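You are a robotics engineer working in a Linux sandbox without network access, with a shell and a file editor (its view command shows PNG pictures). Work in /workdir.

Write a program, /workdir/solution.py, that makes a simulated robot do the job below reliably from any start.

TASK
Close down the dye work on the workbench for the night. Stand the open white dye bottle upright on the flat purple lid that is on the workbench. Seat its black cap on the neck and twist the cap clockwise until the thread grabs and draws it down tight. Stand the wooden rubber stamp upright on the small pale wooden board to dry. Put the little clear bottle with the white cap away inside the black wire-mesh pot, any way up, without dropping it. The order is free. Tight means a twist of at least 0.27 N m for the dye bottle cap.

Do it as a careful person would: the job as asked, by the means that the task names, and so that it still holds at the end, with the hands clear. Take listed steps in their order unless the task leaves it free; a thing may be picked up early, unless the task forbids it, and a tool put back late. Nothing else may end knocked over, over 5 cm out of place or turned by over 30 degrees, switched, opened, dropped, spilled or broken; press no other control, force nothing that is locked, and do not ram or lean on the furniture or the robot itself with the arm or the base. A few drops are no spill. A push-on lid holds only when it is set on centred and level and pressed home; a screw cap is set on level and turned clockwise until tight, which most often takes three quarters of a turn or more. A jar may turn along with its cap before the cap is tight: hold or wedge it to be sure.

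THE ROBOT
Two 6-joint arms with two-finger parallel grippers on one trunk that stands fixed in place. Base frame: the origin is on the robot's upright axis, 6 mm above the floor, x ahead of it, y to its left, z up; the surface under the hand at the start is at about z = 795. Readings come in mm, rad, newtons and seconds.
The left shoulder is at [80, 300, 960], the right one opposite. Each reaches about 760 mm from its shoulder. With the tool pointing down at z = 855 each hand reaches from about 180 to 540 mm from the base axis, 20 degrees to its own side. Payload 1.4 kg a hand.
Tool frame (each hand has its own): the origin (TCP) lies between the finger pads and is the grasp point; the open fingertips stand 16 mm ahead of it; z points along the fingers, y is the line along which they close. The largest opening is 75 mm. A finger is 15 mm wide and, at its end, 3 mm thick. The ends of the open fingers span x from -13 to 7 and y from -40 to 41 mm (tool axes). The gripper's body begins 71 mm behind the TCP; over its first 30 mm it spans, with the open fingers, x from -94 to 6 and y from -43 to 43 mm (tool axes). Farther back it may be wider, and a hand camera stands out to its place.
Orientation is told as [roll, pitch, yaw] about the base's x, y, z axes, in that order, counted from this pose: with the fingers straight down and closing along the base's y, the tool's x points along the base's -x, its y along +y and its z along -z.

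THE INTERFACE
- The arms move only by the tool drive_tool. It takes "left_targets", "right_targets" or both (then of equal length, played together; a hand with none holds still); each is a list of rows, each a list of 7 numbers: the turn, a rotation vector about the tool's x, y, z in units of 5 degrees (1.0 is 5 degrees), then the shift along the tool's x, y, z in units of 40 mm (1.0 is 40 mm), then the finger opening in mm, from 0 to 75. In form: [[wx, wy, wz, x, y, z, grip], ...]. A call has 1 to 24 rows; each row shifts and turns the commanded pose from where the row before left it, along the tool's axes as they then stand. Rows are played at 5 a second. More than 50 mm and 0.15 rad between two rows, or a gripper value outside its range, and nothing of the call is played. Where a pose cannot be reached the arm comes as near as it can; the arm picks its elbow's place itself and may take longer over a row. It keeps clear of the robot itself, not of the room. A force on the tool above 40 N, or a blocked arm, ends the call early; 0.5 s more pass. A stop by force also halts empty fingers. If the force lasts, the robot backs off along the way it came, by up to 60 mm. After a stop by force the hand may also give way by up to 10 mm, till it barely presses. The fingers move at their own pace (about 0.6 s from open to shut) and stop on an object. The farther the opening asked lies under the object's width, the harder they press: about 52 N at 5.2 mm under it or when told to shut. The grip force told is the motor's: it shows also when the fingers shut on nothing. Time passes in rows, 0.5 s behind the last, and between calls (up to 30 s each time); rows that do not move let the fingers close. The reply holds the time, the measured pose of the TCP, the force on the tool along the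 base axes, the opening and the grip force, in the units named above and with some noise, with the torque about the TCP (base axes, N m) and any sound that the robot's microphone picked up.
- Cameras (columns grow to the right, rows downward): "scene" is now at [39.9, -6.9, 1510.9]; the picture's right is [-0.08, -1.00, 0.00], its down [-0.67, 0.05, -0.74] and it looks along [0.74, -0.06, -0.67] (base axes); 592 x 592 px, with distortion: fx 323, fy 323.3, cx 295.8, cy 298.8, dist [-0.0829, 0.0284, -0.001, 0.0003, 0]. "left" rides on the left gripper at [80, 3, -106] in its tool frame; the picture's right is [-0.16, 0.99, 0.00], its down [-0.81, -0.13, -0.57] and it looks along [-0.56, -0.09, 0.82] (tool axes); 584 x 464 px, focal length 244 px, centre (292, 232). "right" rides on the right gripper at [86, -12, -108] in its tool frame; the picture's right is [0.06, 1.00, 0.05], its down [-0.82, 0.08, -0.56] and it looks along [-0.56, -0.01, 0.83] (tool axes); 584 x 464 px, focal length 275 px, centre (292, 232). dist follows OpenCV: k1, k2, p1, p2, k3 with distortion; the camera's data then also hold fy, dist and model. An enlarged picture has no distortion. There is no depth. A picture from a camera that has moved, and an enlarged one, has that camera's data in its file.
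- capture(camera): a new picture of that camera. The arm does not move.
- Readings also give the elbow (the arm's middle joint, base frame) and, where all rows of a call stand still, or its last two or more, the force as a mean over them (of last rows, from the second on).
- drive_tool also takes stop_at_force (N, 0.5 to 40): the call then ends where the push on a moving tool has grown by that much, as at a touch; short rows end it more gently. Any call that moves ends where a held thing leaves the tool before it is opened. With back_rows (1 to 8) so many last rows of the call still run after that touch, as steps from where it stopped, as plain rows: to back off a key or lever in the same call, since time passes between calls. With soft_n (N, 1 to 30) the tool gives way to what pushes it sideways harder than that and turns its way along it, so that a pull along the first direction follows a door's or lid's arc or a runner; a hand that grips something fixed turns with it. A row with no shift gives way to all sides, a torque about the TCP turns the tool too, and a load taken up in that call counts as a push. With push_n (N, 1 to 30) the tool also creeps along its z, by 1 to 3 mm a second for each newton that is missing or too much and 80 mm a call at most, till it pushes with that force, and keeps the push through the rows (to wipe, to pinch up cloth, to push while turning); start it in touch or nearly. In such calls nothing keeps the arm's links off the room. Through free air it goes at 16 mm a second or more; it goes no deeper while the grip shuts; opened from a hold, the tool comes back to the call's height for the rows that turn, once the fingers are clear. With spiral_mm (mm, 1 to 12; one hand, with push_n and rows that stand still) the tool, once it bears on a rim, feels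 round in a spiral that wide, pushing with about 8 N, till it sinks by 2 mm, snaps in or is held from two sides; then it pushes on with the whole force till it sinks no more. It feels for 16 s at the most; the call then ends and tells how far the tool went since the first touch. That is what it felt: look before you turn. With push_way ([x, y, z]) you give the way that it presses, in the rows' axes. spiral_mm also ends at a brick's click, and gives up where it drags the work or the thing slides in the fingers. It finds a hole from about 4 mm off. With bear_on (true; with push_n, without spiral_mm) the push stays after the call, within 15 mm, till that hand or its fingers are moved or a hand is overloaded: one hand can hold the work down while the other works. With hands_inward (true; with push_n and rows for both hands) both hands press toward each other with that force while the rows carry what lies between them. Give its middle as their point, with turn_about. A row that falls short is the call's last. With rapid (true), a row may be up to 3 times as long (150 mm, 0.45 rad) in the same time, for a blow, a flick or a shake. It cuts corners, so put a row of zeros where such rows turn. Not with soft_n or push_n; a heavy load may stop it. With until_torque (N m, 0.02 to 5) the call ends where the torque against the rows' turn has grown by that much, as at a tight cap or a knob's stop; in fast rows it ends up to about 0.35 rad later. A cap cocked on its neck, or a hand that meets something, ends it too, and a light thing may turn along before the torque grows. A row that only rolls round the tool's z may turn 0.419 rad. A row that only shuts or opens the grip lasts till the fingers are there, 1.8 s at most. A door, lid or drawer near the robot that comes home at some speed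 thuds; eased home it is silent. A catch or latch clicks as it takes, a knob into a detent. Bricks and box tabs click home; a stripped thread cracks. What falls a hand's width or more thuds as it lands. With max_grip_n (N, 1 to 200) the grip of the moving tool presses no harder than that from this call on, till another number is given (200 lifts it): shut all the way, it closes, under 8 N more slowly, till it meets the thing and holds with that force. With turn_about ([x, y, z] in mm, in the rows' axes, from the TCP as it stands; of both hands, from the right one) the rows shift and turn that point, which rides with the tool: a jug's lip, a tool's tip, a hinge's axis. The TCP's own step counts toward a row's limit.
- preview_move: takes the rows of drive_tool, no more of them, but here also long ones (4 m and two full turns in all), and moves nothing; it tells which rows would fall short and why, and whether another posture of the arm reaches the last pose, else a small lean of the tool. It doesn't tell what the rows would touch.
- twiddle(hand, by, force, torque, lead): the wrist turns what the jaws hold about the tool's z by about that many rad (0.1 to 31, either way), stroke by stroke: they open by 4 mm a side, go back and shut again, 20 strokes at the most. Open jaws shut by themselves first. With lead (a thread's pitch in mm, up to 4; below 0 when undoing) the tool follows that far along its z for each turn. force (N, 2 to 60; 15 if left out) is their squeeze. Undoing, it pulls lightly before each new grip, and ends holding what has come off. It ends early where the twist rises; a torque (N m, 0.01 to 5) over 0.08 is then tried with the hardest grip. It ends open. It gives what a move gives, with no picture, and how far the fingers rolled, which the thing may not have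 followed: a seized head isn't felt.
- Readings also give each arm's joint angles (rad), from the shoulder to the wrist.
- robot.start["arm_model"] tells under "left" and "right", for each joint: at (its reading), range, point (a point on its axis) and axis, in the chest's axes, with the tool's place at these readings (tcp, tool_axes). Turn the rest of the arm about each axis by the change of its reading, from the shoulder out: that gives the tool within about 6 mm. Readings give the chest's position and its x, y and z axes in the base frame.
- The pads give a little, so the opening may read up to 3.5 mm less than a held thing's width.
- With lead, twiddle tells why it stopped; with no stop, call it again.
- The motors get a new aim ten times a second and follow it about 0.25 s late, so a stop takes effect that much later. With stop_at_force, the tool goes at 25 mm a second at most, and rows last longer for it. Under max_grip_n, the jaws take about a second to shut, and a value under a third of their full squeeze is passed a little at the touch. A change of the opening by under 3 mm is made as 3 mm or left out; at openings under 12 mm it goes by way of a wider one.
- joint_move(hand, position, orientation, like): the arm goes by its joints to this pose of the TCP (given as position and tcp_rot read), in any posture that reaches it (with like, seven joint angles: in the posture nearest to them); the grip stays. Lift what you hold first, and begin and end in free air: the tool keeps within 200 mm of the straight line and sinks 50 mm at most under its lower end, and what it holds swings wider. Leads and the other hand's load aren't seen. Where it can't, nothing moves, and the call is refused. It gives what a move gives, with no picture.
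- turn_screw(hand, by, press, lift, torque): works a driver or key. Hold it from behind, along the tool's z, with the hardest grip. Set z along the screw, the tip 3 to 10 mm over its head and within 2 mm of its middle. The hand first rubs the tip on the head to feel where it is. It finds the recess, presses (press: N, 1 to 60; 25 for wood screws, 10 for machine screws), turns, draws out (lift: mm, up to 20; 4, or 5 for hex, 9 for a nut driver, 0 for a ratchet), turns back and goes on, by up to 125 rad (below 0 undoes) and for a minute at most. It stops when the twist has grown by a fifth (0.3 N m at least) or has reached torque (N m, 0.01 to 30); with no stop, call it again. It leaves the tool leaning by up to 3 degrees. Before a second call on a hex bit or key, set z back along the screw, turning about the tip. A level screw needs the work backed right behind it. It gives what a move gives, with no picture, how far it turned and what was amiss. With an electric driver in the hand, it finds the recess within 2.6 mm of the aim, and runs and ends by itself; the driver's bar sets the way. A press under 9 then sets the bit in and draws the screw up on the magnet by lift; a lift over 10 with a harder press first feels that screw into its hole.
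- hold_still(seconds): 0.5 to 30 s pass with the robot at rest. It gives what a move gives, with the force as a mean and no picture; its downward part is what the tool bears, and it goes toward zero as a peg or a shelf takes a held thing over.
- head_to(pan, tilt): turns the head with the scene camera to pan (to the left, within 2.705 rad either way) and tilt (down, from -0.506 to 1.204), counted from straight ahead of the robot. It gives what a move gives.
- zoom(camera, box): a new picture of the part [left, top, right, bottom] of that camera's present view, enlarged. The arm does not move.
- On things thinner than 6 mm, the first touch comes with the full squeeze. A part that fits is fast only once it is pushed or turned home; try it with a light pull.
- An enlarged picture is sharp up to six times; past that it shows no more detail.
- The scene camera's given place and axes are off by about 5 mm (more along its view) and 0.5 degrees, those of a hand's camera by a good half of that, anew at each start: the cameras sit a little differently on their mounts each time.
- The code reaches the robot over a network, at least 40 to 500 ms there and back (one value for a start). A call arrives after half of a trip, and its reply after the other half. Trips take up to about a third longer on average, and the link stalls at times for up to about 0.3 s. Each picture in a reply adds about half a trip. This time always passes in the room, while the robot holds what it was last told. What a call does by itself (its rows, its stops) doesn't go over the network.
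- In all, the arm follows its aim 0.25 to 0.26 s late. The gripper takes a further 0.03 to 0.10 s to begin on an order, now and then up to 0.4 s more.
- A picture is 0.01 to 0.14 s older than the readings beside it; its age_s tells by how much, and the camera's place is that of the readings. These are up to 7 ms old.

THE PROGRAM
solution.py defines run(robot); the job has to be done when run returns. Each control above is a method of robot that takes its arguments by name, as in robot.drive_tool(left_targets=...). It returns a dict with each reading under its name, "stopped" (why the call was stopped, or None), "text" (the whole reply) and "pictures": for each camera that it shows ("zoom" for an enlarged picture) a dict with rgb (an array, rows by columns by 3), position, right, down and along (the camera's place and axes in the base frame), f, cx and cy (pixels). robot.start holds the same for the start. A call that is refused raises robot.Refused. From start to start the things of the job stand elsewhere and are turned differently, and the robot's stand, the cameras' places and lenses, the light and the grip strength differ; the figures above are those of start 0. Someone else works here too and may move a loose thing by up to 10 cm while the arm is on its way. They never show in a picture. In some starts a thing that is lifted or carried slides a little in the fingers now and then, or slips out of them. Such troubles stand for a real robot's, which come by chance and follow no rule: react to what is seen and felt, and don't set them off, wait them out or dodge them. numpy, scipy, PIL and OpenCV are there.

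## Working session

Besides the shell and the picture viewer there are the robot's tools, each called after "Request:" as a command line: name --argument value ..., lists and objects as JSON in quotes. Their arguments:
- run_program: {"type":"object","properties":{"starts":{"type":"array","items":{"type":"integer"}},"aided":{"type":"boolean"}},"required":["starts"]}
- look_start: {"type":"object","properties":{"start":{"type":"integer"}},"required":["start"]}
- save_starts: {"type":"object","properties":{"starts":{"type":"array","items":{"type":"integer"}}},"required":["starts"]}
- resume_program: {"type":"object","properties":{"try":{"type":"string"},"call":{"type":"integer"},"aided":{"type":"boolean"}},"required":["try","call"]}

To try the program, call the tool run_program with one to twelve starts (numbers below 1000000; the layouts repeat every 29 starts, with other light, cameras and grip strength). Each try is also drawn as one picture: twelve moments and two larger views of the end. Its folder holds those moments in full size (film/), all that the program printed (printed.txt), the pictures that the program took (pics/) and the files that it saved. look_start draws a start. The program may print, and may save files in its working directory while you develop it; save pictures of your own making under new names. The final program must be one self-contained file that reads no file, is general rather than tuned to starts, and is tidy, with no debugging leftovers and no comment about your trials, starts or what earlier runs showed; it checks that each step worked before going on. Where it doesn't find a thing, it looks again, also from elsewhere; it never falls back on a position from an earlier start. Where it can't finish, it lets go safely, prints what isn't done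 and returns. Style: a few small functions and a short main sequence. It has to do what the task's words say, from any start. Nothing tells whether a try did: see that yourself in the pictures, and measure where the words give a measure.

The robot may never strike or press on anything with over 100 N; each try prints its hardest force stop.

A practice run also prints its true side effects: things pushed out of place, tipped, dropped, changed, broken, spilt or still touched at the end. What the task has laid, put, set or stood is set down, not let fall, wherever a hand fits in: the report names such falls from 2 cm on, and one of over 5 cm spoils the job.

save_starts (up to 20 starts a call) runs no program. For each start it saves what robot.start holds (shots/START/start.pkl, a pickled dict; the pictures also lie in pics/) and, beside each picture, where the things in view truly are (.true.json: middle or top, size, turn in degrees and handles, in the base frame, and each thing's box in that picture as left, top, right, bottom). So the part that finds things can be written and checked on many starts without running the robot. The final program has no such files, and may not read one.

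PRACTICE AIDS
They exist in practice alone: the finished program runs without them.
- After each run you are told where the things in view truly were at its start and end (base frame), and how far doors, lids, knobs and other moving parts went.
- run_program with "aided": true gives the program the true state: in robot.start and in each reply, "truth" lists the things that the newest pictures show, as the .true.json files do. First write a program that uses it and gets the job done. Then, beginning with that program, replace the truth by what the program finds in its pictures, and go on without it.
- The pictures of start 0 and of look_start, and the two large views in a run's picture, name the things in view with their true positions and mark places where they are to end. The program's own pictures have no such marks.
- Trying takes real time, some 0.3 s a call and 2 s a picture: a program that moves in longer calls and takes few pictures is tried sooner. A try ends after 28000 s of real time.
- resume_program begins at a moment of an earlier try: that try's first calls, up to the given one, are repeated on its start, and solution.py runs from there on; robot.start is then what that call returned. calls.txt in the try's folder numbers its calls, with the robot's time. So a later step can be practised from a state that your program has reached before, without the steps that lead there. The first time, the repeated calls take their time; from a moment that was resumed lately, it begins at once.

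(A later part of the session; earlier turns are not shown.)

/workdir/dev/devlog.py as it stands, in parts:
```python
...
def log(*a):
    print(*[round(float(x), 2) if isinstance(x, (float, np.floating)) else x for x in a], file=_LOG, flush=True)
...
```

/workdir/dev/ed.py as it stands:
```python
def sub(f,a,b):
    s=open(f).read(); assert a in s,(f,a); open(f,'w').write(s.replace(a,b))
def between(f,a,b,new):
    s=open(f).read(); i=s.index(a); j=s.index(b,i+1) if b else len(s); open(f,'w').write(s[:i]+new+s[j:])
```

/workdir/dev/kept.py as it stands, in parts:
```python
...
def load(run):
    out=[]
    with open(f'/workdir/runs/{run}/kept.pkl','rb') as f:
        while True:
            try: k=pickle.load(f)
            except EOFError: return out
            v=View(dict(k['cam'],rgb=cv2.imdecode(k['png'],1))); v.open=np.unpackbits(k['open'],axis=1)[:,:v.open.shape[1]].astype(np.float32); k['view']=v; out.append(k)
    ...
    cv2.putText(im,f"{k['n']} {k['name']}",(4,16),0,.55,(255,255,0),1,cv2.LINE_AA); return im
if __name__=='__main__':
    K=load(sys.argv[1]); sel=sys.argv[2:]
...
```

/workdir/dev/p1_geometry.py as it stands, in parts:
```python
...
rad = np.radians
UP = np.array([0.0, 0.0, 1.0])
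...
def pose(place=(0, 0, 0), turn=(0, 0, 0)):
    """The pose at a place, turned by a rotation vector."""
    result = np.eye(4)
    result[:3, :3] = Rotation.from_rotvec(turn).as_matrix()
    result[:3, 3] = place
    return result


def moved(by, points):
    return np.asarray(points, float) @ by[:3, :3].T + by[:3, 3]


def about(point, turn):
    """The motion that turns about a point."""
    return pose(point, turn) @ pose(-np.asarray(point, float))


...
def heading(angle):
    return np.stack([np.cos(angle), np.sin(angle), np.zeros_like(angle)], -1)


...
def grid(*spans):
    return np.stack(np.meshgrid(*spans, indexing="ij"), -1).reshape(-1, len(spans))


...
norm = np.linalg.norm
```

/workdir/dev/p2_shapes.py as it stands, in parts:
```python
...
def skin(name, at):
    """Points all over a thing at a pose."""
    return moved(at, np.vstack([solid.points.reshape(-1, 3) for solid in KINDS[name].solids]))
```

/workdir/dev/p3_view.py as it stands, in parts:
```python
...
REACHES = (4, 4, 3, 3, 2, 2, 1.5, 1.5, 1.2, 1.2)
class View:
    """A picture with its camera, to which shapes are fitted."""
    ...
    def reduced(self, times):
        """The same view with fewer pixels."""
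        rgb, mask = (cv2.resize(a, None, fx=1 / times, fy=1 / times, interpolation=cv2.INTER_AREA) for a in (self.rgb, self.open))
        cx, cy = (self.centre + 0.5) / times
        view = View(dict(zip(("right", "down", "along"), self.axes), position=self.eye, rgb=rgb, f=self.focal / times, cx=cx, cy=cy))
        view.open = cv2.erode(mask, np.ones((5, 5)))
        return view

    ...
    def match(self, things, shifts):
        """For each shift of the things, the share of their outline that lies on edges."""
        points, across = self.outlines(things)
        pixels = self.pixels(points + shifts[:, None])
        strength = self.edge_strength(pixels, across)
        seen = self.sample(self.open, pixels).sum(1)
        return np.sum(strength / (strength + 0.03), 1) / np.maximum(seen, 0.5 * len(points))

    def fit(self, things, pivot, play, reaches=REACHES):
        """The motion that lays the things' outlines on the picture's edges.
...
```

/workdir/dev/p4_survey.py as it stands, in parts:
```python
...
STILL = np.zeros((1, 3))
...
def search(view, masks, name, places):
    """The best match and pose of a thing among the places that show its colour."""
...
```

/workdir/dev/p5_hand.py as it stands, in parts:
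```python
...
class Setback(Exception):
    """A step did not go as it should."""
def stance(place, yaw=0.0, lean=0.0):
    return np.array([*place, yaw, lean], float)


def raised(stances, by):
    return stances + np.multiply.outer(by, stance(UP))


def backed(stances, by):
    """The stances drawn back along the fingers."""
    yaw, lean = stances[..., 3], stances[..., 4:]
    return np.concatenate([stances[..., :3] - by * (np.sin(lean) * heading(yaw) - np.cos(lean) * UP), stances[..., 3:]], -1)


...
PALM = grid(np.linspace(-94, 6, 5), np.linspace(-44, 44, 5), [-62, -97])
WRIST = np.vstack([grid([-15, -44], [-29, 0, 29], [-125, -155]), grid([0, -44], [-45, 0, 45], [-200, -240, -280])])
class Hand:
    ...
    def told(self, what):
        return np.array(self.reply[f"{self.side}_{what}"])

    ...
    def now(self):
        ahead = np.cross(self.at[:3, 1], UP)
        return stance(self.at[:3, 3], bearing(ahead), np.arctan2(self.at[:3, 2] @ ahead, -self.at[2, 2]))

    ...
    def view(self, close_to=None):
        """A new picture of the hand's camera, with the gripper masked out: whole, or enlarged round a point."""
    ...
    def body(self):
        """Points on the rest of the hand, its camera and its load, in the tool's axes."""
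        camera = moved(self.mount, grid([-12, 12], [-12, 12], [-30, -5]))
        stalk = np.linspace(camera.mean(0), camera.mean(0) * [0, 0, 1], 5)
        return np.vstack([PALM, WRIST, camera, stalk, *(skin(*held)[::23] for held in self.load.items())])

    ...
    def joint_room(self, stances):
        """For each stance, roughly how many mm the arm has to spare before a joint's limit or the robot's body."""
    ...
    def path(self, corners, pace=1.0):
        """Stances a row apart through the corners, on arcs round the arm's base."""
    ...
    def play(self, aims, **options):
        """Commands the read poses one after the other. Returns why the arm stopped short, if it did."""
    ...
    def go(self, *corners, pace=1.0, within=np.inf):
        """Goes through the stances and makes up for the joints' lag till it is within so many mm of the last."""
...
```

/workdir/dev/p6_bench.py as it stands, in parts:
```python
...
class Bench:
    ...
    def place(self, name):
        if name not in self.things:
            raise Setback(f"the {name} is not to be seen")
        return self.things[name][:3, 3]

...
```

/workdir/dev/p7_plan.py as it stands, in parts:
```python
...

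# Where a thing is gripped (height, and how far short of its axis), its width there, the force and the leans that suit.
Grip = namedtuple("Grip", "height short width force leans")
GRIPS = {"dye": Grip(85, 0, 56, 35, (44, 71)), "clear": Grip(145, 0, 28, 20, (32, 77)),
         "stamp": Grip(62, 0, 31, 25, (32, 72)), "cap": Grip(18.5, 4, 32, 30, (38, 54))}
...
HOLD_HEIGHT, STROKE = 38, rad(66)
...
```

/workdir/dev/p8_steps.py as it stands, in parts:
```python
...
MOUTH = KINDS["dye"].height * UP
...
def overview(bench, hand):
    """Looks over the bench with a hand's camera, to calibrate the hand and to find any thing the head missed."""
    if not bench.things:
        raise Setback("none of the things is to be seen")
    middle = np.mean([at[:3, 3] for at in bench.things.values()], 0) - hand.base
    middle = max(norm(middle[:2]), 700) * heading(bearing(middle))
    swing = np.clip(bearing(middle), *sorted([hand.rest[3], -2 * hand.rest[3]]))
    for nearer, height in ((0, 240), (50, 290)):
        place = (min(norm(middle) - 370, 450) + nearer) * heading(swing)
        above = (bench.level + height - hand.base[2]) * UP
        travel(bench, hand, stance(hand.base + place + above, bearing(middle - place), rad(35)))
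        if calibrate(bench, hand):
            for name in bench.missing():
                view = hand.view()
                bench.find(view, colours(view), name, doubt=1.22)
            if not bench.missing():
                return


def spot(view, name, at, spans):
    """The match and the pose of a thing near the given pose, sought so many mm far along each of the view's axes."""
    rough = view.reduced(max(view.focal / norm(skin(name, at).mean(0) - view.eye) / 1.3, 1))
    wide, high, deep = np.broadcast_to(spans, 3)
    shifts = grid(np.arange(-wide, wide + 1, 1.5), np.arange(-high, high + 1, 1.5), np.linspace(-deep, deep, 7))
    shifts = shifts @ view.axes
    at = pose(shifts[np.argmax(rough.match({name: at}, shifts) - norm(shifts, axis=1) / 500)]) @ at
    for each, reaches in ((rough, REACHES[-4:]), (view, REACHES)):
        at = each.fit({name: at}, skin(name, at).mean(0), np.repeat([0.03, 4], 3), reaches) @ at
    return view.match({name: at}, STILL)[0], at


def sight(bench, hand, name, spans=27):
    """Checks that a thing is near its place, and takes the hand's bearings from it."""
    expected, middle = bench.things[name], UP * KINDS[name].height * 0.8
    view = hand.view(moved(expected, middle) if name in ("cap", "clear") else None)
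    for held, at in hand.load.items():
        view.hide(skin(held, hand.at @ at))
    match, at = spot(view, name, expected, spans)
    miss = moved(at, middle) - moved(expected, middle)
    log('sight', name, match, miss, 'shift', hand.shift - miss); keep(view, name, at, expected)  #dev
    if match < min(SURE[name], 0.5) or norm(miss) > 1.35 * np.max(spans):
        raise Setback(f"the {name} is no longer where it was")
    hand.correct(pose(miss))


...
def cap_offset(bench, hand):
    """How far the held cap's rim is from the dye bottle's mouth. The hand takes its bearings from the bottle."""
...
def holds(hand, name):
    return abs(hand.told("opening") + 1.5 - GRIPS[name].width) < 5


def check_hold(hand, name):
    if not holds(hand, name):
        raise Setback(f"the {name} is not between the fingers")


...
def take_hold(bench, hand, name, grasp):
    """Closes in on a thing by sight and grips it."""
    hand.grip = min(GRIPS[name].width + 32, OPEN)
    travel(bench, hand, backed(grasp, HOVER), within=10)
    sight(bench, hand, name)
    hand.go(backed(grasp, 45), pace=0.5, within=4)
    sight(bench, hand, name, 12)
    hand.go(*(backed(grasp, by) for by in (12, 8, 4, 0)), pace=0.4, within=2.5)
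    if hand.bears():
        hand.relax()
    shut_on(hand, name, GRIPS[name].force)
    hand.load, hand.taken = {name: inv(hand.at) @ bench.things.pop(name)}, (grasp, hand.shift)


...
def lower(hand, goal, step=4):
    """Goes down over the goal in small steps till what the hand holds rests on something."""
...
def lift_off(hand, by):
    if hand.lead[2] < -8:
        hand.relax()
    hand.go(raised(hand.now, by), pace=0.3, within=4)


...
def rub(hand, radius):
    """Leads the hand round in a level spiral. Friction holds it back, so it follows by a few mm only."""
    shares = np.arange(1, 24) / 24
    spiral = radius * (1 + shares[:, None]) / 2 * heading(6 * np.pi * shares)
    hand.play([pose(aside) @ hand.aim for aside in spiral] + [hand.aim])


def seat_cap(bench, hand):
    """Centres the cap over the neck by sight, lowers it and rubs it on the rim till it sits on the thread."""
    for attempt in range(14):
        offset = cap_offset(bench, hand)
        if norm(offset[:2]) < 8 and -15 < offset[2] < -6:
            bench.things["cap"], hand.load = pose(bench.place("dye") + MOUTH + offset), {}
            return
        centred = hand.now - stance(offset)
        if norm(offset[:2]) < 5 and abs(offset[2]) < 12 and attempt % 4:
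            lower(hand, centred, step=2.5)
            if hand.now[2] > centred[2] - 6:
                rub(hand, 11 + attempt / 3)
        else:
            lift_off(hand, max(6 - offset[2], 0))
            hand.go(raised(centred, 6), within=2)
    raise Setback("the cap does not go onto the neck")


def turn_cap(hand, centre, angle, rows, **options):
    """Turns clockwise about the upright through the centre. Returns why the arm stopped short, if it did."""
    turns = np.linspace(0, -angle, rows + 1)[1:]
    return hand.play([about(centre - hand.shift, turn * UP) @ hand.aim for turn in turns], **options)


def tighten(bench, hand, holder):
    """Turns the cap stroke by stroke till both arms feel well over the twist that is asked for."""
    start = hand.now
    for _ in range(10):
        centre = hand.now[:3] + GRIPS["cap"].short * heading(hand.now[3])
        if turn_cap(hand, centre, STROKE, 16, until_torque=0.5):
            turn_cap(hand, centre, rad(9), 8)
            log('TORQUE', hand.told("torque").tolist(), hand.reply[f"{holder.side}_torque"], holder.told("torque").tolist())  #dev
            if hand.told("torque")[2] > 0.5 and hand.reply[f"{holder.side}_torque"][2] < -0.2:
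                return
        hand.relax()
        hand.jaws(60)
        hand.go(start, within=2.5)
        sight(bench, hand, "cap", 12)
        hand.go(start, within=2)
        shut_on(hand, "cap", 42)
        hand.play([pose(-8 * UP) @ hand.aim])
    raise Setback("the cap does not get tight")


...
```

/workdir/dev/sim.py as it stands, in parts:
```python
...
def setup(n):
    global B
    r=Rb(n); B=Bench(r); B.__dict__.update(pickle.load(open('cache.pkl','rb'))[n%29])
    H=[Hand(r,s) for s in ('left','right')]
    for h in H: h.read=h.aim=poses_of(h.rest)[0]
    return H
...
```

View /tmp/m.png

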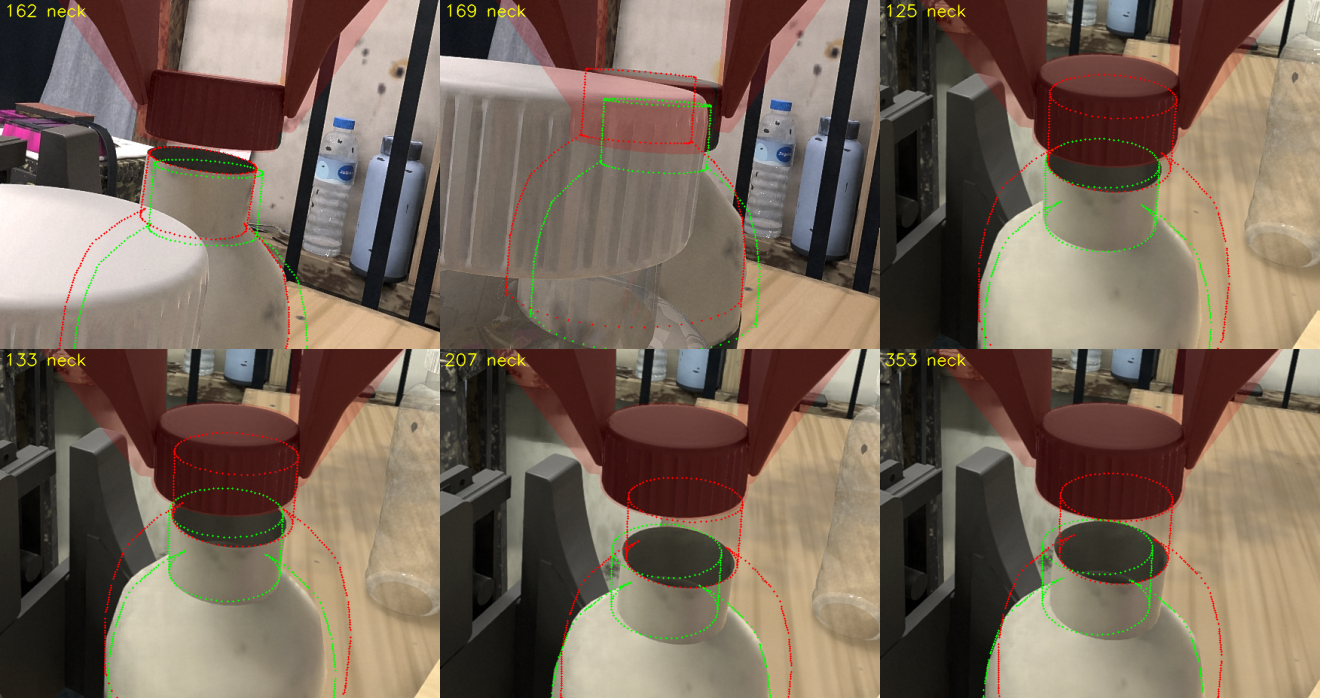

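```bash
cd /workdir/dev; ./lg 035_start196 "sight|PLAN|SETBACK|cal |OFFSET|displ|lowered|spots|survey" 175 | sed 's/true False//; s/lid.*dye\[/dye[/' | tail -n +46 | head -40; ls ../runs/035_start225/film ../runs/035_start196/pics | tr '\n' ' ' | cut -c1-2500
```

```text
PLAN cap 5.36 [138.9 -562.2 823.6] [-18.6 53. ]
sight cap 0.85 [9.4 11.5 11.3] shift [-37.4 -16.2 -5.5]
sight cap 0.83 [-3.8 -0. -6.4] shift [-33.6 -16.2 0.9]
SETBACK the cap is not between the fingers
survey False dye[576.6 -194.7 0. ] clear[77.3 -782.4 4. ] cap[136.3 -560.5 0. ]
cal left 0.61 [1.9 3. -2.9] [5.4 3.9 -15.3]
cal right 0.42 [-0.7 -3.9 -5. ] [-15.4 -8.8 8.4]
spots 1.44 [546.6 -209.6 805.1] 1.28 62.96
PLAN cap 1.28 [132.5 -559.1 823.6] [-19.7 53. ]
sight cap 0.83 [20.5 9. 16.2] shift [-35.9 -17.8 -7.9]
sight cap 0.8 [-2.9 -0.4 -8.9] shift [-33.1 -17.4 1. ]
SETBACK the cap is not between the fingers
survey False dye[576.6 -194.7 0. ] clear[77.3 -782.5 4. ] cap[130.5 -557.9 0. ]
cal left 0.61 [1.8 3.1 -2.9] [5. 3.9 -15. ]
cal right 0.42 [-0.7 -3.9 -4.9] [-15. -7.8 8.3]
spots 1.49 [530.9 -222. 805.1] 1.38 62.96
PLAN cap 1.38 [126.7 -556.5 823.6] [-20.7 50. ]
sight cap 0.84 [21.9 9.6 14.7] shift [-36.9 -17.4 -6.4]
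sight cap 0.81 [-3.9 -0.4 -8.7] shift [-33. -17. 2.2]
sight dye 0.7 [-48.2 6.8 5.4] shift [15.2 -23.8 -3.2]
sight dye 0.68 [-3.1 4.5 9.1] shift [8.2 -0.6 -24. ]
SETBACK the left arm was stopped: stopped in row 7 (right hand): the held thing left the tool; the commanded pose is now the measured one
survey False dye[576.6 -194.7 0. ] clear[77.3 -782.5 4. ]
cal left 0.62 [1.6 3.2 -2.7] [5.2 4.5 -15.2]
SETBACK the left arm was stopped: out of reach
survey False dye[576.6 -194.7 0. ] clear[77.3 -782.5 4. ]
cal left 0.61 [1.6 3.1 -2.5] [5.6 5. -16.8]
SETBACK the left arm was stopped: out of reach
survey False dye[576.6 -194.7 0. ] clear[77.3 -782.5 4. ]
../runs/035_start196/pics: 000_left.json 000_left.png 000_right.json 000_right.png 000_scene.json 000_scene.png 005_zoom.json 005_zoom.png 006_zoom.json 006_zoom.png 007_zoom.json 007_zoom.png 010_left.json 010_left.png 015_right.json 015_right.png 021_right.json 021_right.png 024_right.json 024_right.png 036_right.json 036_right.png 040_right.json 040_right.png 063_zoom.json 063_zoom.png 064_zoom.json 064_zoom.png 065_zoom.json 065_zoom.png 069_right.json 069_right.png 072_right.json 072_right.png 089_zoom.json 089_zoom.png 114_zoom.json 114_zoom.png 115_zoom.json 115_zoom.png 116_zoom.json 116_zoom.png 119_zoom.json 119_zoom.png 121_zoom.json 121_zoom.png 136_right.json 136_right.png 142_left.json 142_left.png 147_left.json 147_left.png 156_zoom.json 156_zoom.png 157_left.json 157_left.png 158_right.json 158_right.png 159_scene.json 159_scene.png 191_zoom.json 191_zoom.png 192_zoom.json 192_zoom.png 193_zoom.json 193_zoom.png 196_left.json 196_left.png 200_right.json 200_right.png 205_zoom.json 205_zoom.png 206_left.json 206_left.png 207_right.json 207_right.png 208_scene.json 208_scene.png 215_zoom.json 215_zoom.png 216_zoom.json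 216_zoom.png 217_zoom.json 217_zoom.png 220_left.json 220_left.png 224_right.json 224_right.png 231_right.json 231_right.png 233_zoom.json 233_zoom.png 236_zoom.json 236_zoom.png 252_zoom.json 252_zoom.png 296_zoom.json 296_zoom.png 297_zoom.json 297_zoom.png 298_zoom.json 298_zoom.png 301_zoom.json 301_zoom.png 303_zoom.json 303_zoom.png 308_left.json 308_left.png 309_right.json 309_right.png 310_scene.json 310_scene.png 316_zoom.json 316_zoom.png 317_zoom.json 317_zoom.png 318_zoom.json 318_zoom.png 320_left.json 320_left.png 325_right.json 325_right.png 329_zoom.json 329_zoom.png 331_zoom.json 331_zoom.png 334_left.json 334_left.png 335_right.json 335_right.png 336_scene.json 336_scene.png 342_zoom.json 342_zoom.png 343_zoom.json 343_zoom.png 344_zoom.json 344_zoom.png 346_left.json 346_left.png 351_right.json 351_right.png 355_zoom.json 355_zoom.png 358_zoom.json 358_zoom.png 371_right.json 371_right.png 376_left.json 376_left.png 378_left.json 378_left.png 379_right.json 379_right.png 380_scene.json 380_scene.png 400_zoom.json 400_zoom.png 401_zoom.json 401_zoom.png 402_zoom.json 402_zoom.png 404_left.json 404_left.png 405_left.json 405_left.png 407_left.json 407_left.png 408_right.json 408_right.png 409_scene.json 409_scene.png 415_zoom.json 415_zoom.png 416_zoom.json 416_zoom.png 417_zoom.json 417_zoom.png 419_left.json 
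```

View /workdir/runs/035_start225/film.png

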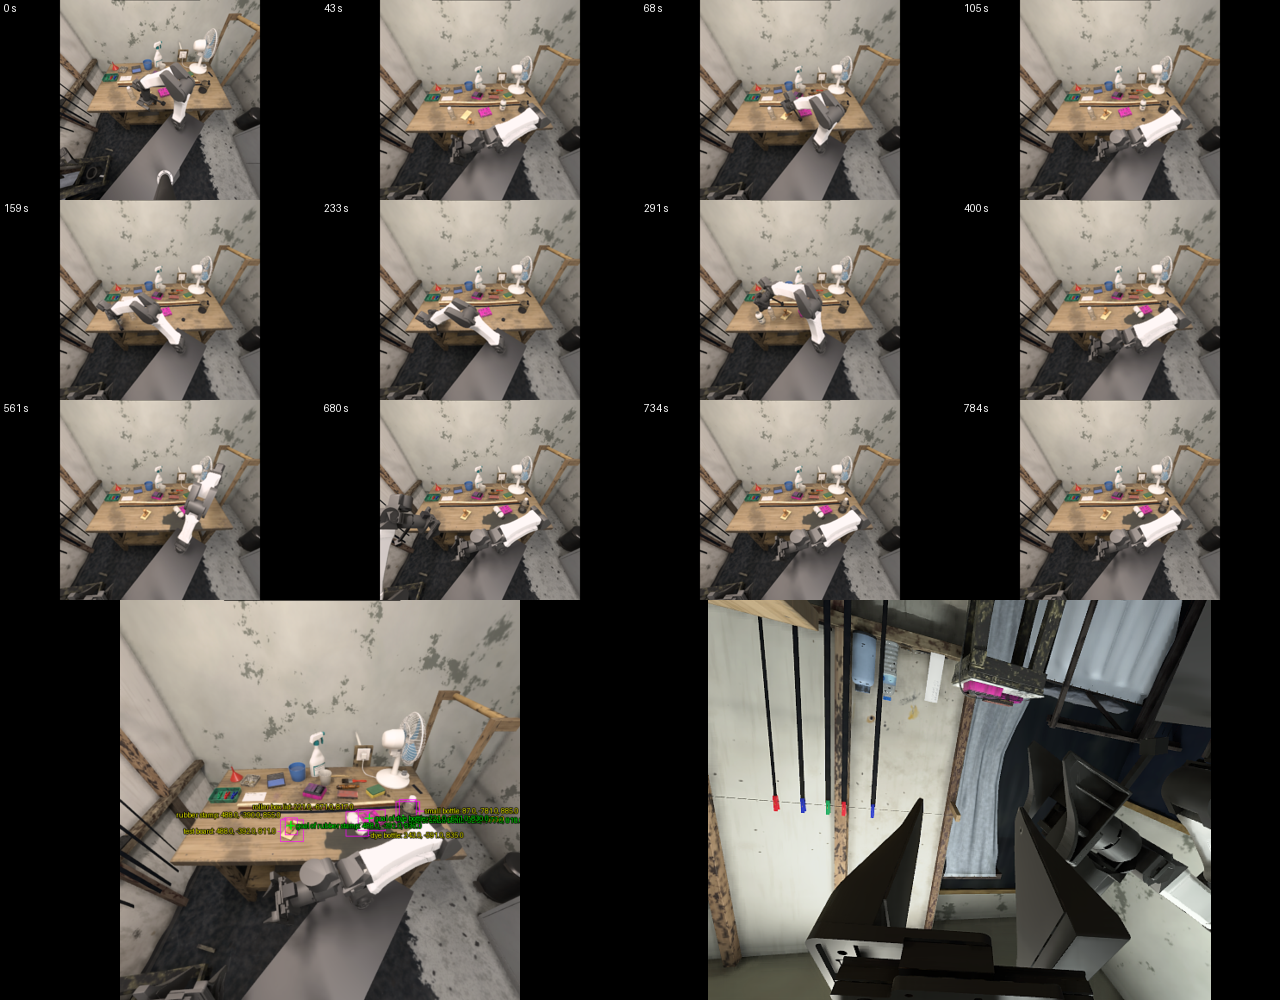

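```bash
cd /workdir/dev; python3 -c "
import cv2,numpy as np
ims=[cv2.imread('../runs/035_start196/pics/%s.png'%n)[::-1,::-1][130:380,170:420] for n in ('136_right','309_right','335_right','371_right','379_right')]
cv2.imwrite('/tmp/m.png',cv2.resize(np.hstack(ims),None,fx=1.1,fy=1.1))
"; awk '/PLAN cap 5.36/{f=1} /PLAN cap 1.38/{f=1} f{print} /SETBACK|sight dye 0.7 /{f=0}' ../runs/035_start196/log.txt | sed 's/  */ /g; s/\[ /[/g; s/ T \[.*\] g/ g/; s/right hand out of reach, approached as far as the arm can/OOR/' | cut -c1-200 | head -48
```

```text
PLAN cap 5.36 [138.9 -562.2 823.6] [-18.6 53. ]
travel right 5.3 [71. -539. 878.]
 #262 t479.6 r n22 [96.4 -532.8 869. ] [6.1 -47.8 -26.2] F [0.9 0.5 -0.1] g 63.6 0.0 
 miss [2.4 -1.9 2.9] [0.2 -0.5 0.3] lead [-2.1 -0.2 -0.7]
 #263 zoom right
sight cap 0.85 [9.4 11.5 11.3] shift [-37.4 -16.2 -5.5]
 #264 t481.6 r n5 [139. -535.9 855.1] [5.7 -48.1 -25.9] F [-3.2 -2.3 0. ] g 63.6 0.1 
 miss [3.2 1.3 1.1] [-0. -0.2 0.5] lead [1.2 0.7 0. ]
 #265 zoom right
sight cap 0.83 [-3.8 -0. -6.4] shift [-33.6 -16.2 0.9]
 #266 t484.0 r n8 [173. -547.7 825.1] [5.9 -48.8 -26.3] F [-1.6 -0.5 2.3] g 63.6 0.0 
 miss [-0.5 1.7 -2.4] [-0.2 0.5 0.3] lead [0.6 2.2 -2.7]
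 #267 t485.2 r n3 [172.8 -543.3 821.1] [7. -47.9 -27.3] F [-2.2 1.6 3.2] g 63.6 0.1 
 miss [-0.3 -2.7 1.6] [0.2 -0.3 -0.5] lead [0.3 -0.5 -1.1]
 #268 t486.5 r n3 [172.5 -544.8 821.8] [6.7 -47.9 -27.1] F [0.7 3.2 0.9] g 63.6 0.1 
 miss [-0. -1.2 0.9] [0. -0.3 -0.3] lead [0.3 -1.8 -0.2]
 #269 t490.1 r n4 [174.2 -548. 824.1] [6.1 -48.6 -26.4] F [-1. -0.7 0.8] g 1.1 0.1 {'max_grip_n': 30} 
SETBACK the cap is not between the fingers
PLAN cap 1.38 [126.7 -556.5 823.6] [-20.7 50. ]
travel right 5.32 [62. -532. 881.]
 #314 t588.0 r n22 [76.4 -520.9 869.3] [4.2 -45.6 -27.3] F [3.5 2.1 -0.9] g 63.8 0.0 
 miss [0.8 -3.4 3.9] [0.1 -0.3 0.3] lead [-2.8 -1.7 0.1]
 #315 zoom right
sight cap 0.84 [21.9 9.6 14.7] shift [-36.9 -17.4 -6.4]
 #316 t590.1 r n6 [128.4 -530.1 859.4] [4.6 -45.6 -27.9] F [-2.3 -2.4 -0.2] g 63.8 0.0 
 miss [2.9 3.3 -0.4] [0. -0.3 -0.1] lead [-0.2 1.4 -0.7]
 #317 t591.4 r n3 [131.4 -526.6 858.9] [4.7 -45.6 -28. ] F [-1.9 -1.7 1.2] g 63.8 0.1 
 miss [-0.1 -0.2 0.1] [0.1 -0.3 -0.1] lead [-0.2 1.1 -0.6]
 #318 zoom right
sight cap 0.81 [-3.9 -0.4 -8.7] shift [-33. -17. 2.2]
 #319 t593.8 r n8 [159.9 -540.5 823.1] [3.3 -46.3 -26.8] F [0.1 -1.3 -0.5] g 63.8 0.0 
 miss [-0.2 1.1 -1.7] [-0.5 0.3 0.8] lead [-0.4 1.9 -2.7]
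 #320 t596.6 r n4 [160.3 -540.2 822.6] [3.4 -46.4 -26.9] F [0.7 0.6 1.8] g 28.2 26.7 {'max_grip_n': 30} 
 #321 t598.1 r n4 [159.5 -533.9 831.3] [5.9 -45.4 -28.8] F [1.9 0.3 -1.6] g 28.2 26.4 
 miss [0.2 -5.5 5.1] [0.6 -0.4 -0.8] lead [-0.6 -3.9 2.9]
 #322 t599.5 r n4 [159.4 -539.6 851. ] [4.6 -45.4 -27.9] F [0.4 1.1 -1.8] g 28.2 26.5 
 miss [0.3 0.2 0.4] [0. -0.4 -0.1] lead [-0.3 -3.7 3.4]
travel right 159.13 [244. -453. 883.] [350. -336. 866.] [464. -289. 969.] [575. -198. 992.]
 #323 t602.4 r n8 [240.6 -490.9 873.8] [3.2 -46.6 -11.1] F [1.1 -2.2 -1.1] g 28.2 26.4 
 miss [-1.3 5.7 -4.9] [-0.4 1. 1. ] lead [-0.5 2.1 -1.5]
 #324 t604.7 r n8 [300.5 -417.7 877.5] [5. -45.2 1.3] F [-0.9 -1.7 1. ] g 28.2 26.1 
 miss [1.3 -2.5 -0.2] [0.1 -0.3 -0.4] lead [0.2 -0.5 -1.6]
 #325 t606.9 r n8 [363.8 -348.9 863.6] [4.8 -45.1 13.1] F [-4.7 0.4 -1.8] g 27.9 26.2 
 miss [2.5 -0.8 3.2] [0. -0.5 -0.3] lead [2.9 -1.3 1.6]
 #326 t609.1 r n8 [430.9 -306.2 905.2] [3.7 -46.3 22.8] F [-2.5 0.5 -1.7] g 27.9 26.2 
 miss [-1.6 1.7 -0.6] [-0.8 0.5 0.2] lead [1.4 0.9 1. ]
 #327 t611.1 r n7 [486. -278.4 956.3] [4.3 -45.6 29.4] F [-4.7 0.1 -2. ] g 27.9 31.5 
 miss [0.2 0.5 -0.2] [-0.2 -0.2 0. ] lead [1.5 1.7 0.8]
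```

View /tmp/m.png

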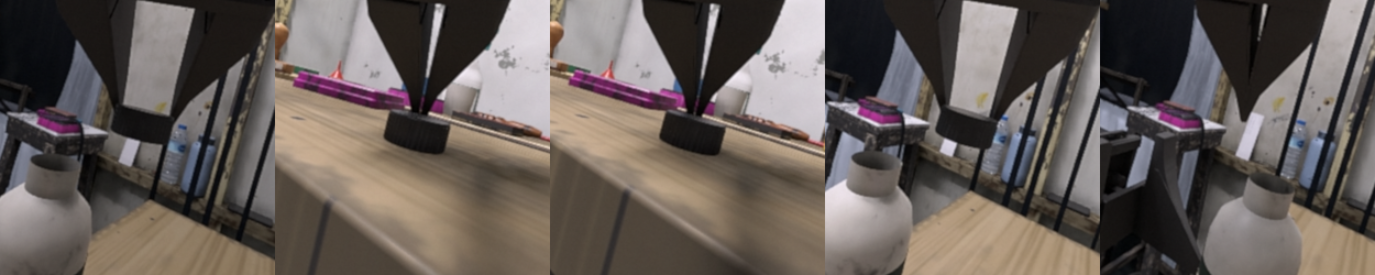

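```bash
cd /workdir/dev; python3 - <<'E'
import re,glob,collections,numpy as np
D=collections.defaultdict(list)
for p in sorted(glob.glob('/workdir/runs/0[23]*/log.txt')):
    for l in open(p):
        m=re.search(r" g (\S+) (\S+) \{'max_grip_n': (\d+)",l)
        if m and float(m[2])>5: D[int(m[3])].append(float(m[1]))
for k,v in D.items(): v=np.sort(v); print(k,len(v),v[:10],np.median(v),v[-5:])
E
cat > t40.py <<'E'
from kept import *
from p8_steps import *
import glob,time
def spot2(view, name, at, spans):
    def refined(at):
        for each, reaches in ((rough, REACHES[-4:]), (view, REACHES)):
            at = each.fit({name: at}, skin(name, at).mean(0), np.repeat([0.03, 4], 3), reaches) @ at
        return view.match({name: at}, STILL)[0], at
    rough = view.reduced(max(view.focal / norm(skin(name, at).mean(0) - view.eye) / 1.3, 1))
    wide, high, deep = np.broadcast_to(spans, 3)
    shifts = grid(np.arange(-wide, wide + 1, 1.5), np.arange(-high, high + 1, 1.5), np.linspace(-deep, deep, 7))
    shifts = shifts @ view.axes
    scores, fits = rough.match({name: at}, shifts) - norm(shifts, axis=1) / 500, []
    for _ in range(5):
        shift = shifts[scores.argmax()]
        fits.append((*refined(pose(shift) @ at),scores.max()))
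        scores[norm(shifts - shift, axis=1) < 7] = -1
    return fits
if __name__=='__main__':
  for r,ns in (('196',(130,)),('225',(158,162)),('254',(121,125,133,207,353))):
    for k in load('035_start'+r):
      if k['name']=='neck' and k['n'] in ns:
        t=time.time(); F=spot2(k['view'],'neck',k['expected'],18)
        print(r,k['n'],round(time.time()-t,1),*[f"{s:.2f}>{m:.2f}{(moved(a,MOUTH)-moved(k['expected'],MOUTH)).round()}t{np.degrees(np.arccos(a[2,2])):.0f}" for m,a,s in F])
E
python3 t40.py
```

```text
25 79 [26.5 26.6 27.4 27.7 27.7 27.9 28.  28.1 28.2 28.3] 29.7 [30.4 30.4 30.4 30.6 30.6]
20 117 [26.9 26.9 27.  27.2 27.2 27.3 27.3 27.4 27.4 27.4] 28.1 [38.4 38.6 40.6 42.5 42.5]
35 126 [52.  52.1 52.1 52.3 52.5 52.6 52.6 52.6 52.7 52.7] 53.6 [54.3 54.4 54.4 54.5 54.7]
30 84 [28.2 29.2 29.9 30.  30.1 30.3 30.4 30.4 30.4 30.6] 31.8 [32.4 32.5 32.5 32.6 32.7]
200 72 [51.6 51.7 51.8 52.  52.  52.1 52.1 52.2 52.2 52.2] 52.8 [53.7 53.7 53.7 53.8 54.4]
42 227 [29.7 29.7 29.7 30.  30.  30.1 30.1 30.3 30.3 30.3] 32.0 [32.6 32.7 32.7 32.7 32.7]
196 130 0.3 0.34>0.34[ 3. 12. 10.]t4 0.34>0.25[-3. 25.  7.]t2 0.34>0.63[ 12. -15. -10.]t6 0.33>0.63[ 12. -15. -10.]t6 0.33>0.34[ 4. 16. 10.]t3
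225 158 0.3 0.40>0.62[ 11. -10.  -5.]t6 0.40>0.61[ 11. -10.  -5.]t6 0.37>0.62[ 11. -11.  -5.]t6 0.34>0.25[13. -9.  9.]t2 0.31>0.22[16. -4. 15.]t0
225 162 0.2 0.38>0.47[-1.  2.  2.]t5 0.35>0.48[-2. -1.  2.]t5 0.29>0.35[ -8. -13.   4.]t5 0.28>0.24[ 3. 19.  1.]t3 0.26>0.32[-1.  5.  3.]t5
254 121 0.3 0.49>0.63[-0. -5.  1.]t6 0.45>0.31[-0. -4. 15.]t2 0.42>0.64[-0. -5.  1.]t6 0.41>0.30[10.  9.  7.]t4 0.40>0.64[-0. -4.  1.]t6
254 125 0.2 0.51>0.36[-6. -8. 20.]t1 0.50>0.61[ 0. -1.  0.]t6 0.49>0.31[ 1.  0. 14.]t1 0.43>0.60[ 0. -1.  0.]t6 0.43>0.26[12. 10.  6.]t4
254 133 0.2 0.52>0.35[-4. -6. 17.]t1 0.49>0.61[ 1. -0. -1.]t6 0.46>0.33[ 3.  1. 12.]t1 0.45>0.61[ 1. -0. -1.]t6 0.42>0.37[-6. -8.  6.]t4
254 207 0.3 0.53>0.33[ 1. -4. 15.]t2 0.48>0.63[ 1. -4. -0.]t5 0.47>0.31[ 5. -1. 12.]t1 0.45>0.33[ -5. -11.  20.]t2 0.41>0.63[ 1. -4. -0.]t6
254 353 0.2 0.54>0.34[ 4. -2. 13.]t1 0.47>0.64[ 1. -4.  0.]t6 0.46>0.31[ -5. -11.  21.]t1 0.43>0.28[10.  7.  8.]t4 0.39>0.64[ 1. -4.  0.]t6
```

```bash
cd /workdir/dev; cat > e_.py <<'E'
from ed import *
between('p8_steps.py','def spot(','def sight(','''def spot(view, name, expected, spans):
    """The match and the pose of a thing near the expected pose, sought so many mm along each of the view's axes."""
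    rough = view.reduced(max(view.focal / norm(skin(name, expected).mean(0) - view.eye) / 1.3, 1))
    wide, high, deep = np.broadcast_to(spans, 3)
    shifts = grid(np.arange(-wide, wide + 1, 1.5), np.arange(-high, high + 1, 1.5), np.linspace(-deep, deep, 7))
    scores, fits = rough.match({name: expected}, shifts @ view.axes) - norm(shifts, axis=1) / 500, []
    for _ in range(6):
        shift = shifts[scores.argmax()]
        scores[norm(shifts - shift, axis=1) < 7] = -1
        at = pose(shift @ view.axes) @ expected
        for each, reaches in ((rough, REACHES[-4:]), (view, REACHES)):
            at = each.fit({name: at}, skin(name, at).mean(0), np.repeat([0.03, 4], 3), reaches) @ at
        fits.append((view.match({name: at}, STILL)[0], at))
    return max(fits, key=lambda fit: fit[0] - norm((skin(name, fit[1]) - skin(name, expected)).mean(0)) / 500)


''')
sub('p8_steps.py','''    hand.go(backed(grasp, 45), pace=0.5, within=4)
    sight(bench, hand, name, 12)
    hand.go(*(backed(grasp, by) for by in (12, 8, 4, 0)), pace=0.4, within=2.5)
''','''    for distance in (45, 12) if name == "cap" else (45,):
        hand.go(backed(grasp, distance), pace=0.5, within=4)
        sight(bench, hand, name, 12)
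    hand.go(*(backed(grasp, by) for by in (12, 8, 4, 0)), pace=0.4, within=2.5)
''')
sub('p5_hand.py','''        stalk = np.linspace(camera.mean(0), camera.mean(0) * [0, 0, 1], 5)
        return np.vstack([PALM, WRIST, camera, stalk, *(skin(*held)[::23] for held in self.load.items())])''','''        stalk, gaze = np.linspace(camera.mean(0), camera.mean(0) * [0, 0, 1], 5), np.outer([0.4, 0.65], camera.mean(0))
        return np.vstack([PALM, WRIST, camera, stalk, gaze, *(skin(*held)[::23] for held in self.load.items())])''')
sub('p5_hand.py','"""Points on the rest of the hand, its camera and its load, in the tool\'s axes."""','"""Points on the rest of the hand, its camera, its line of sight and its load, in the tool\'s axes."""')
between('p8_steps.py','def seat_cap(','def tighten(','''def turn_cap(hand, angle, rows, **options):
    """Turns the held cap clockwise. Returns why the arm stopped short, if it did."""
    centre = hand.read[:3, 3] + GRIPS["cap"].short * heading(hand.now[3])
    return hand.play([about(centre, turn * UP) @ hand.aim for turn in np.linspace(0, -angle, rows + 1)[1:]], **options)


def sink_cap(bench, hand, vigour):
    """Centres the cap by sight, lowers it and rubs it on the rim. Returns whether it has sunk onto the thread."""
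    for look in range(6):
        offset = cap_offset(bench, hand)
        if norm(offset[:2]) < 8 and -15 < offset[2] < -6:
            bench.things["cap"], hand.load = pose(bench.place("dye") + MOUTH + offset), {}
            return True
        centred = hand.now - stance(offset)
        if norm(offset[:2]) < 5 and abs(offset[2]) < 12 and 0 < look < 5:
            lower(hand, centred, step=2.5)
            if hand.now[2] > centred[2] - 6:
                rub(hand, vigour)
        else:
            lift_off(hand, max(6 - offset[2], 0))
            hand.go(raised(centred, 6), within=2)
    return False


def seat_cap(bench, hand):
    """Sets the cap on the neck. After a miss it is turned back before it is lifted, as the thread may have caught."""
    for vigour in (12, 14, 16):
        with suppress(Setback):
            if sink_cap(bench, hand, vigour):
                return
        check_hold(hand, "cap")
        above = raised(hand.now, 20)
        turn_cap(hand, rad(-15), 4)
        lift_off(hand, 20)
        hand.go(above, within=4)
        sight(bench, hand, "dye")
    raise Setback("the cap does not go onto the neck")


''')
sub('p8_steps.py','''        centre = hand.now[:3] + GRIPS["cap"].short * heading(hand.now[3])
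        if turn_cap(hand, centre, STROKE, 16, until_torque=0.5):
            turn_cap(hand, centre, rad(9), 8)''','''        if turn_cap(hand, STROKE, 16, until_torque=0.5):
            turn_cap(hand, rad(9), 8)''')
E
python3 e_.py; cat > t41.py <<'E'
from kept import *
from p8_steps import *
import glob,sys
from multiprocessing import Pool
cv2.setNumThreads(1)
def one(p):
    run=p.split('/')[-2]; out=[]; n=0
    with open(p,'rb') as f:
        while True:
            try: k=pickle.load(f)
            except EOFError: break
            v=View(dict(k['cam'],rgb=cv2.imdecode(k['png'],1))); v.open=np.unpackbits(k['open'],axis=1)[:,:v.open.shape[1]].astype(np.float32)
            name=k['name']; head=v.eye[2]>1300
            c=lambda a:skin(name,a).mean(0)
            old=norm(c(k['at'])-c(k['expected']))
            sp=(24,21,12) if head else (33,9,6) if name=='board' else 18 if name=='neck' else 12 if old==0 else 27
            m,at=spot(v,name,k['expected'],sp); n+=1
            m0=v.match({name:k['at']},STILL)[0]
            if norm(c(at)-c(k['at']))>4 and max(m,m0)>.28: out.append(f"{run} {k['n']} {'head' if head else ''} {name} {m0:.2f} {(c(k['at'])-c(k['expected'])).round()} -> {m:.2f} {(c(at)-c(k['expected'])).round()}")
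    return n,out
with Pool(2) as P:
    R=P.map(one,sorted(glob.glob('/workdir/runs/03[35]*/kept.pkl')))
print(sum(n for n,_ in R)); [print(l) for _,o in R for l in o]
E
export OMP_NUM_THREADS=1 OPENBLAS_NUM_THREADS=1; time python3 t41.py
```

```text
534
033_start146 143  cap 0.63 [ 2.  5. -3.] -> 0.79 [ 0. -0. -0.]
033_start146 278 head clear 0.45 [ 7. -4. -7.] -> 0.45 [ 4. -3. -5.]
033_start158 18  stamp 0.70 [-1. -0.  2.] -> 0.72 [ 3.  1. -1.]
033_start158 27 head board 0.59 [-0.  0. -0.] -> 0.60 [-3.  1.  4.]
033_start158 192 head lid 0.72 [-1.  0.  2.] -> 0.74 [-4.  2.  6.]
033_start159 253 head pot 0.73 [-1.  2.  1.] -> 0.75 [ 1. -2. -2.]
033_start164 29 head board 0.62 [-1.  1.  2.] -> 0.63 [ 1. -1. -1.]
033_start167 28 head board 0.72 [-0.  0.  0.] -> 0.73 [ 2. -1. -3.]
033_start167 251 head pot 0.30 [  5.  17. -21.] -> 0.34 [  5.  34. -14.]
033_start170 18  stamp 0.65 [ 0.  1. -1.] -> 0.66 [ 3. -1. -2.]
033_start170 58 head board 0.77 [ 3.  0. -5.] -> 0.77 [-0.  0. -1.]
033_start170 321 head clear 0.25 [-6.  1. -8.] -> 0.31 [ 8. -9. -1.]
033_start170 384 head clear 0.29 [ 8. -3.  1.] -> 0.34 [14. -9. -6.]
033_start170 441 head board 0.83 [ 5.  0. -5.] -> 0.83 [ 2.  0. -2.]
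035_start196 112  dye 0.58 [-45.  10.   6.] -> 0.34 [13. 14. 21.]
035_start196 130  neck 0.34 [ 3. 14. 11.] -> 0.63 [ 11. -12. -10.]
035_start196 315  cap 0.84 [22. 10. 15.] -> 0.85 [26.  9. 14.]
035_start196 330  dye 0.70 [-50.   9.   6.] -> 0.24 [ 5. -1.  4.]
035_start203 238 head clear 0.39 [ 4. -0. -2.] -> 0.42 [-0. -1.  4.]
035_start203 279 head clear 0.56 [ 8. -2. -6.] -> 0.56 [ 4.  0. -3.]
035_start225 277 head pot 0.29 [  5.  11. -11.] -> 0.30 [  6.   9. -20.]
035_start228 28  board 0.27 [-1.  0.  2.] -> 0.28 [ 5.  4. -0.]
035_start228 228  clear 0.56 [9. 7. 1.] -> 0.63 [ 0.  2. -0.]
035_start228 241 head clear 0.23 [-12.  -2. -18.] -> 0.35 [ 10. -18. -10.]
035_start254 125  neck 0.36 [-6. -8. 20.] -> 0.61 [1. 2. 0.]
035_start254 133  neck 0.35 [-4. -6. 17.] -> 0.61 [ 1.  2. -1.]
035_start254 207  neck 0.33 [ 0. -5. 15.] -> 0.63 [ 0. -1. -0.]
035_start254 275 head clear 0.28 [-25.  -6.  -5.] -> 0.28 [-25.   3.  -1.]
035_start254 275 head pot 0.28 [  0.  14. -21.] -> 0.28 [  0.   9. -12.]
035_start254 353  neck 0.34 [ 3. -2. 13.] -> 0.64 [ 0. -2.  0.]
035_start254 434  neck 0.35 [-4. -5. 18.] -> 0.62 [1. 3. 0.]
035_start254 510  neck 0.35 [-4. -7. 17.] -> 0.62 [-2. -2.  1.]
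035_start254 585  neck 0.35 [-0. -6. 16.] -> 0.60 [ 1. -3. -0.]
035_start254 657  neck 0.35 [ -5. -11.  20.] -> 0.62 [ 0. -1. -0.]
035_start257 59  board 0.56 [ 29. -14.   3.] -> 0.74 [ 22. -17.   6.]
035_start257 263 head dye 0.32 [ 7. -8. -9.] -> 0.31 [ 0. -7. -1.]
035_start257 309 head clear 0.29 [  1.  -7. -14.] -> 0.35 [  7. -10.  -1.]
real	1m29.511s
user	2m16.282s
sys	0m16.409s
```

```bash
cd /workdir/dev; cat > e_.py <<'E'
from ed import *
between('p7_plan.py','# Where a thing is gripped','HOVER =','''# Where a thing is gripped (height, and how far short of its axis), with what opening and force, and from which leans.
Grip = namedtuple("Grip", "height short openings force leans")
GRIPS = {"dye": Grip(85, 0, (49.5, 59.5), 35, (44, 71)), "clear": Grip(145, 0, (22, 32), 20, (32, 77)),
         "stamp": Grip(62, 0, (24.5, 35), 25, (32, 72)), "cap": Grip(18.5, 4, (28.6, 36), 30, (38, 54))}
''')
sub('p8_steps.py','''    return abs(hand.told("opening") + 1.5 - GRIPS[name].width) < 5''','''    least, most = GRIPS[name].openings
    return least < hand.told("opening") < most''')
sub('p8_steps.py','GRIPS[name].width + 32','GRIPS[name].openings[1] + 28')
sub('sim.py','GRIPS[name].width','GRIPS[name].openings[1]-4')
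sub('p8_steps.py','''    for nearer, height in ((0, 240), (50, 290)):
        place = (min(norm(middle) - 370, 450) + nearer) * heading(swing)
''','''    for distance, reach, height in ((370, 450, 240), (320, 400, 290)):
        place = min(norm(middle) - distance, reach) * heading(swing)
''')
E
python3 e_.py; grep -n "\.width" *.py | head; cat > t42.py <<'E'
from sim import *
import sim
have={int(os.path.basename(d))%29:int(os.path.basename(d)) for d in glob.glob('/workdir/shots/*')}
for n in range(29):
    H=setup(have[n]); out=[]
    sim.travel=lambda b,h,g:out.append(int(h.joint_room([g])[0]))
    sim.calibrate=lambda b,h:False
    for h in H: sim.overview(sim.B,h)
    print(n,out,end='; ')
E
python3 t42.py; echo; ./lg 035_start196 "out of reach" 330 | grep " l n" | tail -2
```

```text
e_.py:7:sub('p8_steps.py','''    return abs(hand.told("opening") + 1.5 - GRIPS[name].width) < 5''','''    least, most = GRIPS[name].openings
e_.py:9:sub('p8_steps.py','GRIPS[name].width + 32','GRIPS[name].openings[1] + 28')
e_.py:10:sub('sim.py','GRIPS[name].width','GRIPS[name].openings[1]-4')
mont.py:8:        im=im.resize((w,int(im.height*w/im.width)),Image.LANCZOS)
0 [114, 82, 104, 82]; 1 [109, 78, 112, 78]; 2 [115, 77, 105, 77]; 3 [114, 78, 115, 78]; 4 [112, 76, 116, 72]; 5 [111, 89, 111, 89]; 6 [111, 83, 108, 84]; 7 [111, 84, 112, 82]; 8 [115, 79, 131, 67]; 9 [111, 77, 115, 77]; 10 [113, 77, 103, 79]; 11 [113, 85, 105, 85]; 12 [113, 87, 105, 87]; 13 [64, 62, 113, 78]; 14 [67, 66, 111, 81]; 15 [112, 77, 129, 65]; 16 [112, 78, 111, 78]; 17 [115, 78, 115, 78]; 18 [114, 78, 110, 78]; 19 [52, 53, 113, 76]; 20 [107, 86, 105, 86]; 21 [114, 81, 110, 81]; 22 [40, 40, 106, 74]; 23 [108, 76, 107, 76]; 24 [112, 82, 109, 82]; 25 [107, 77, 107, 77]; 26 [107, 86, 114, 86]; 27 [125, 71, 111, 78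]; 28 [108, 72, 112, 72]; 
 #364 t677.3 l n10 [361.9 -91.2 1089.6] [4.8 -38.3 -94.4] F [-5.5 5. -4.8] T [-0.12 -0.09 0.07] g 75.0 0.0 ["left hand out of reach approached as far as the arm can: row 8 (row 8: the arm can't take that pose from this posture; short by 6.0 mm and 0.017 rad)"]
 #379 t698.3 l n10 [356.6 -93.8 1091.7] [4.9 -38.3 -94.8] F [-5.8 5.1 -5.6] T [-0.05 -0.04 0.07] g 75.0 0.0 ["left hand out of reach approached as far as the arm can: row 8 (row 8: the arm can't take that pose from this posture; short by 6.0 mm and 0.017 rad)"]
```

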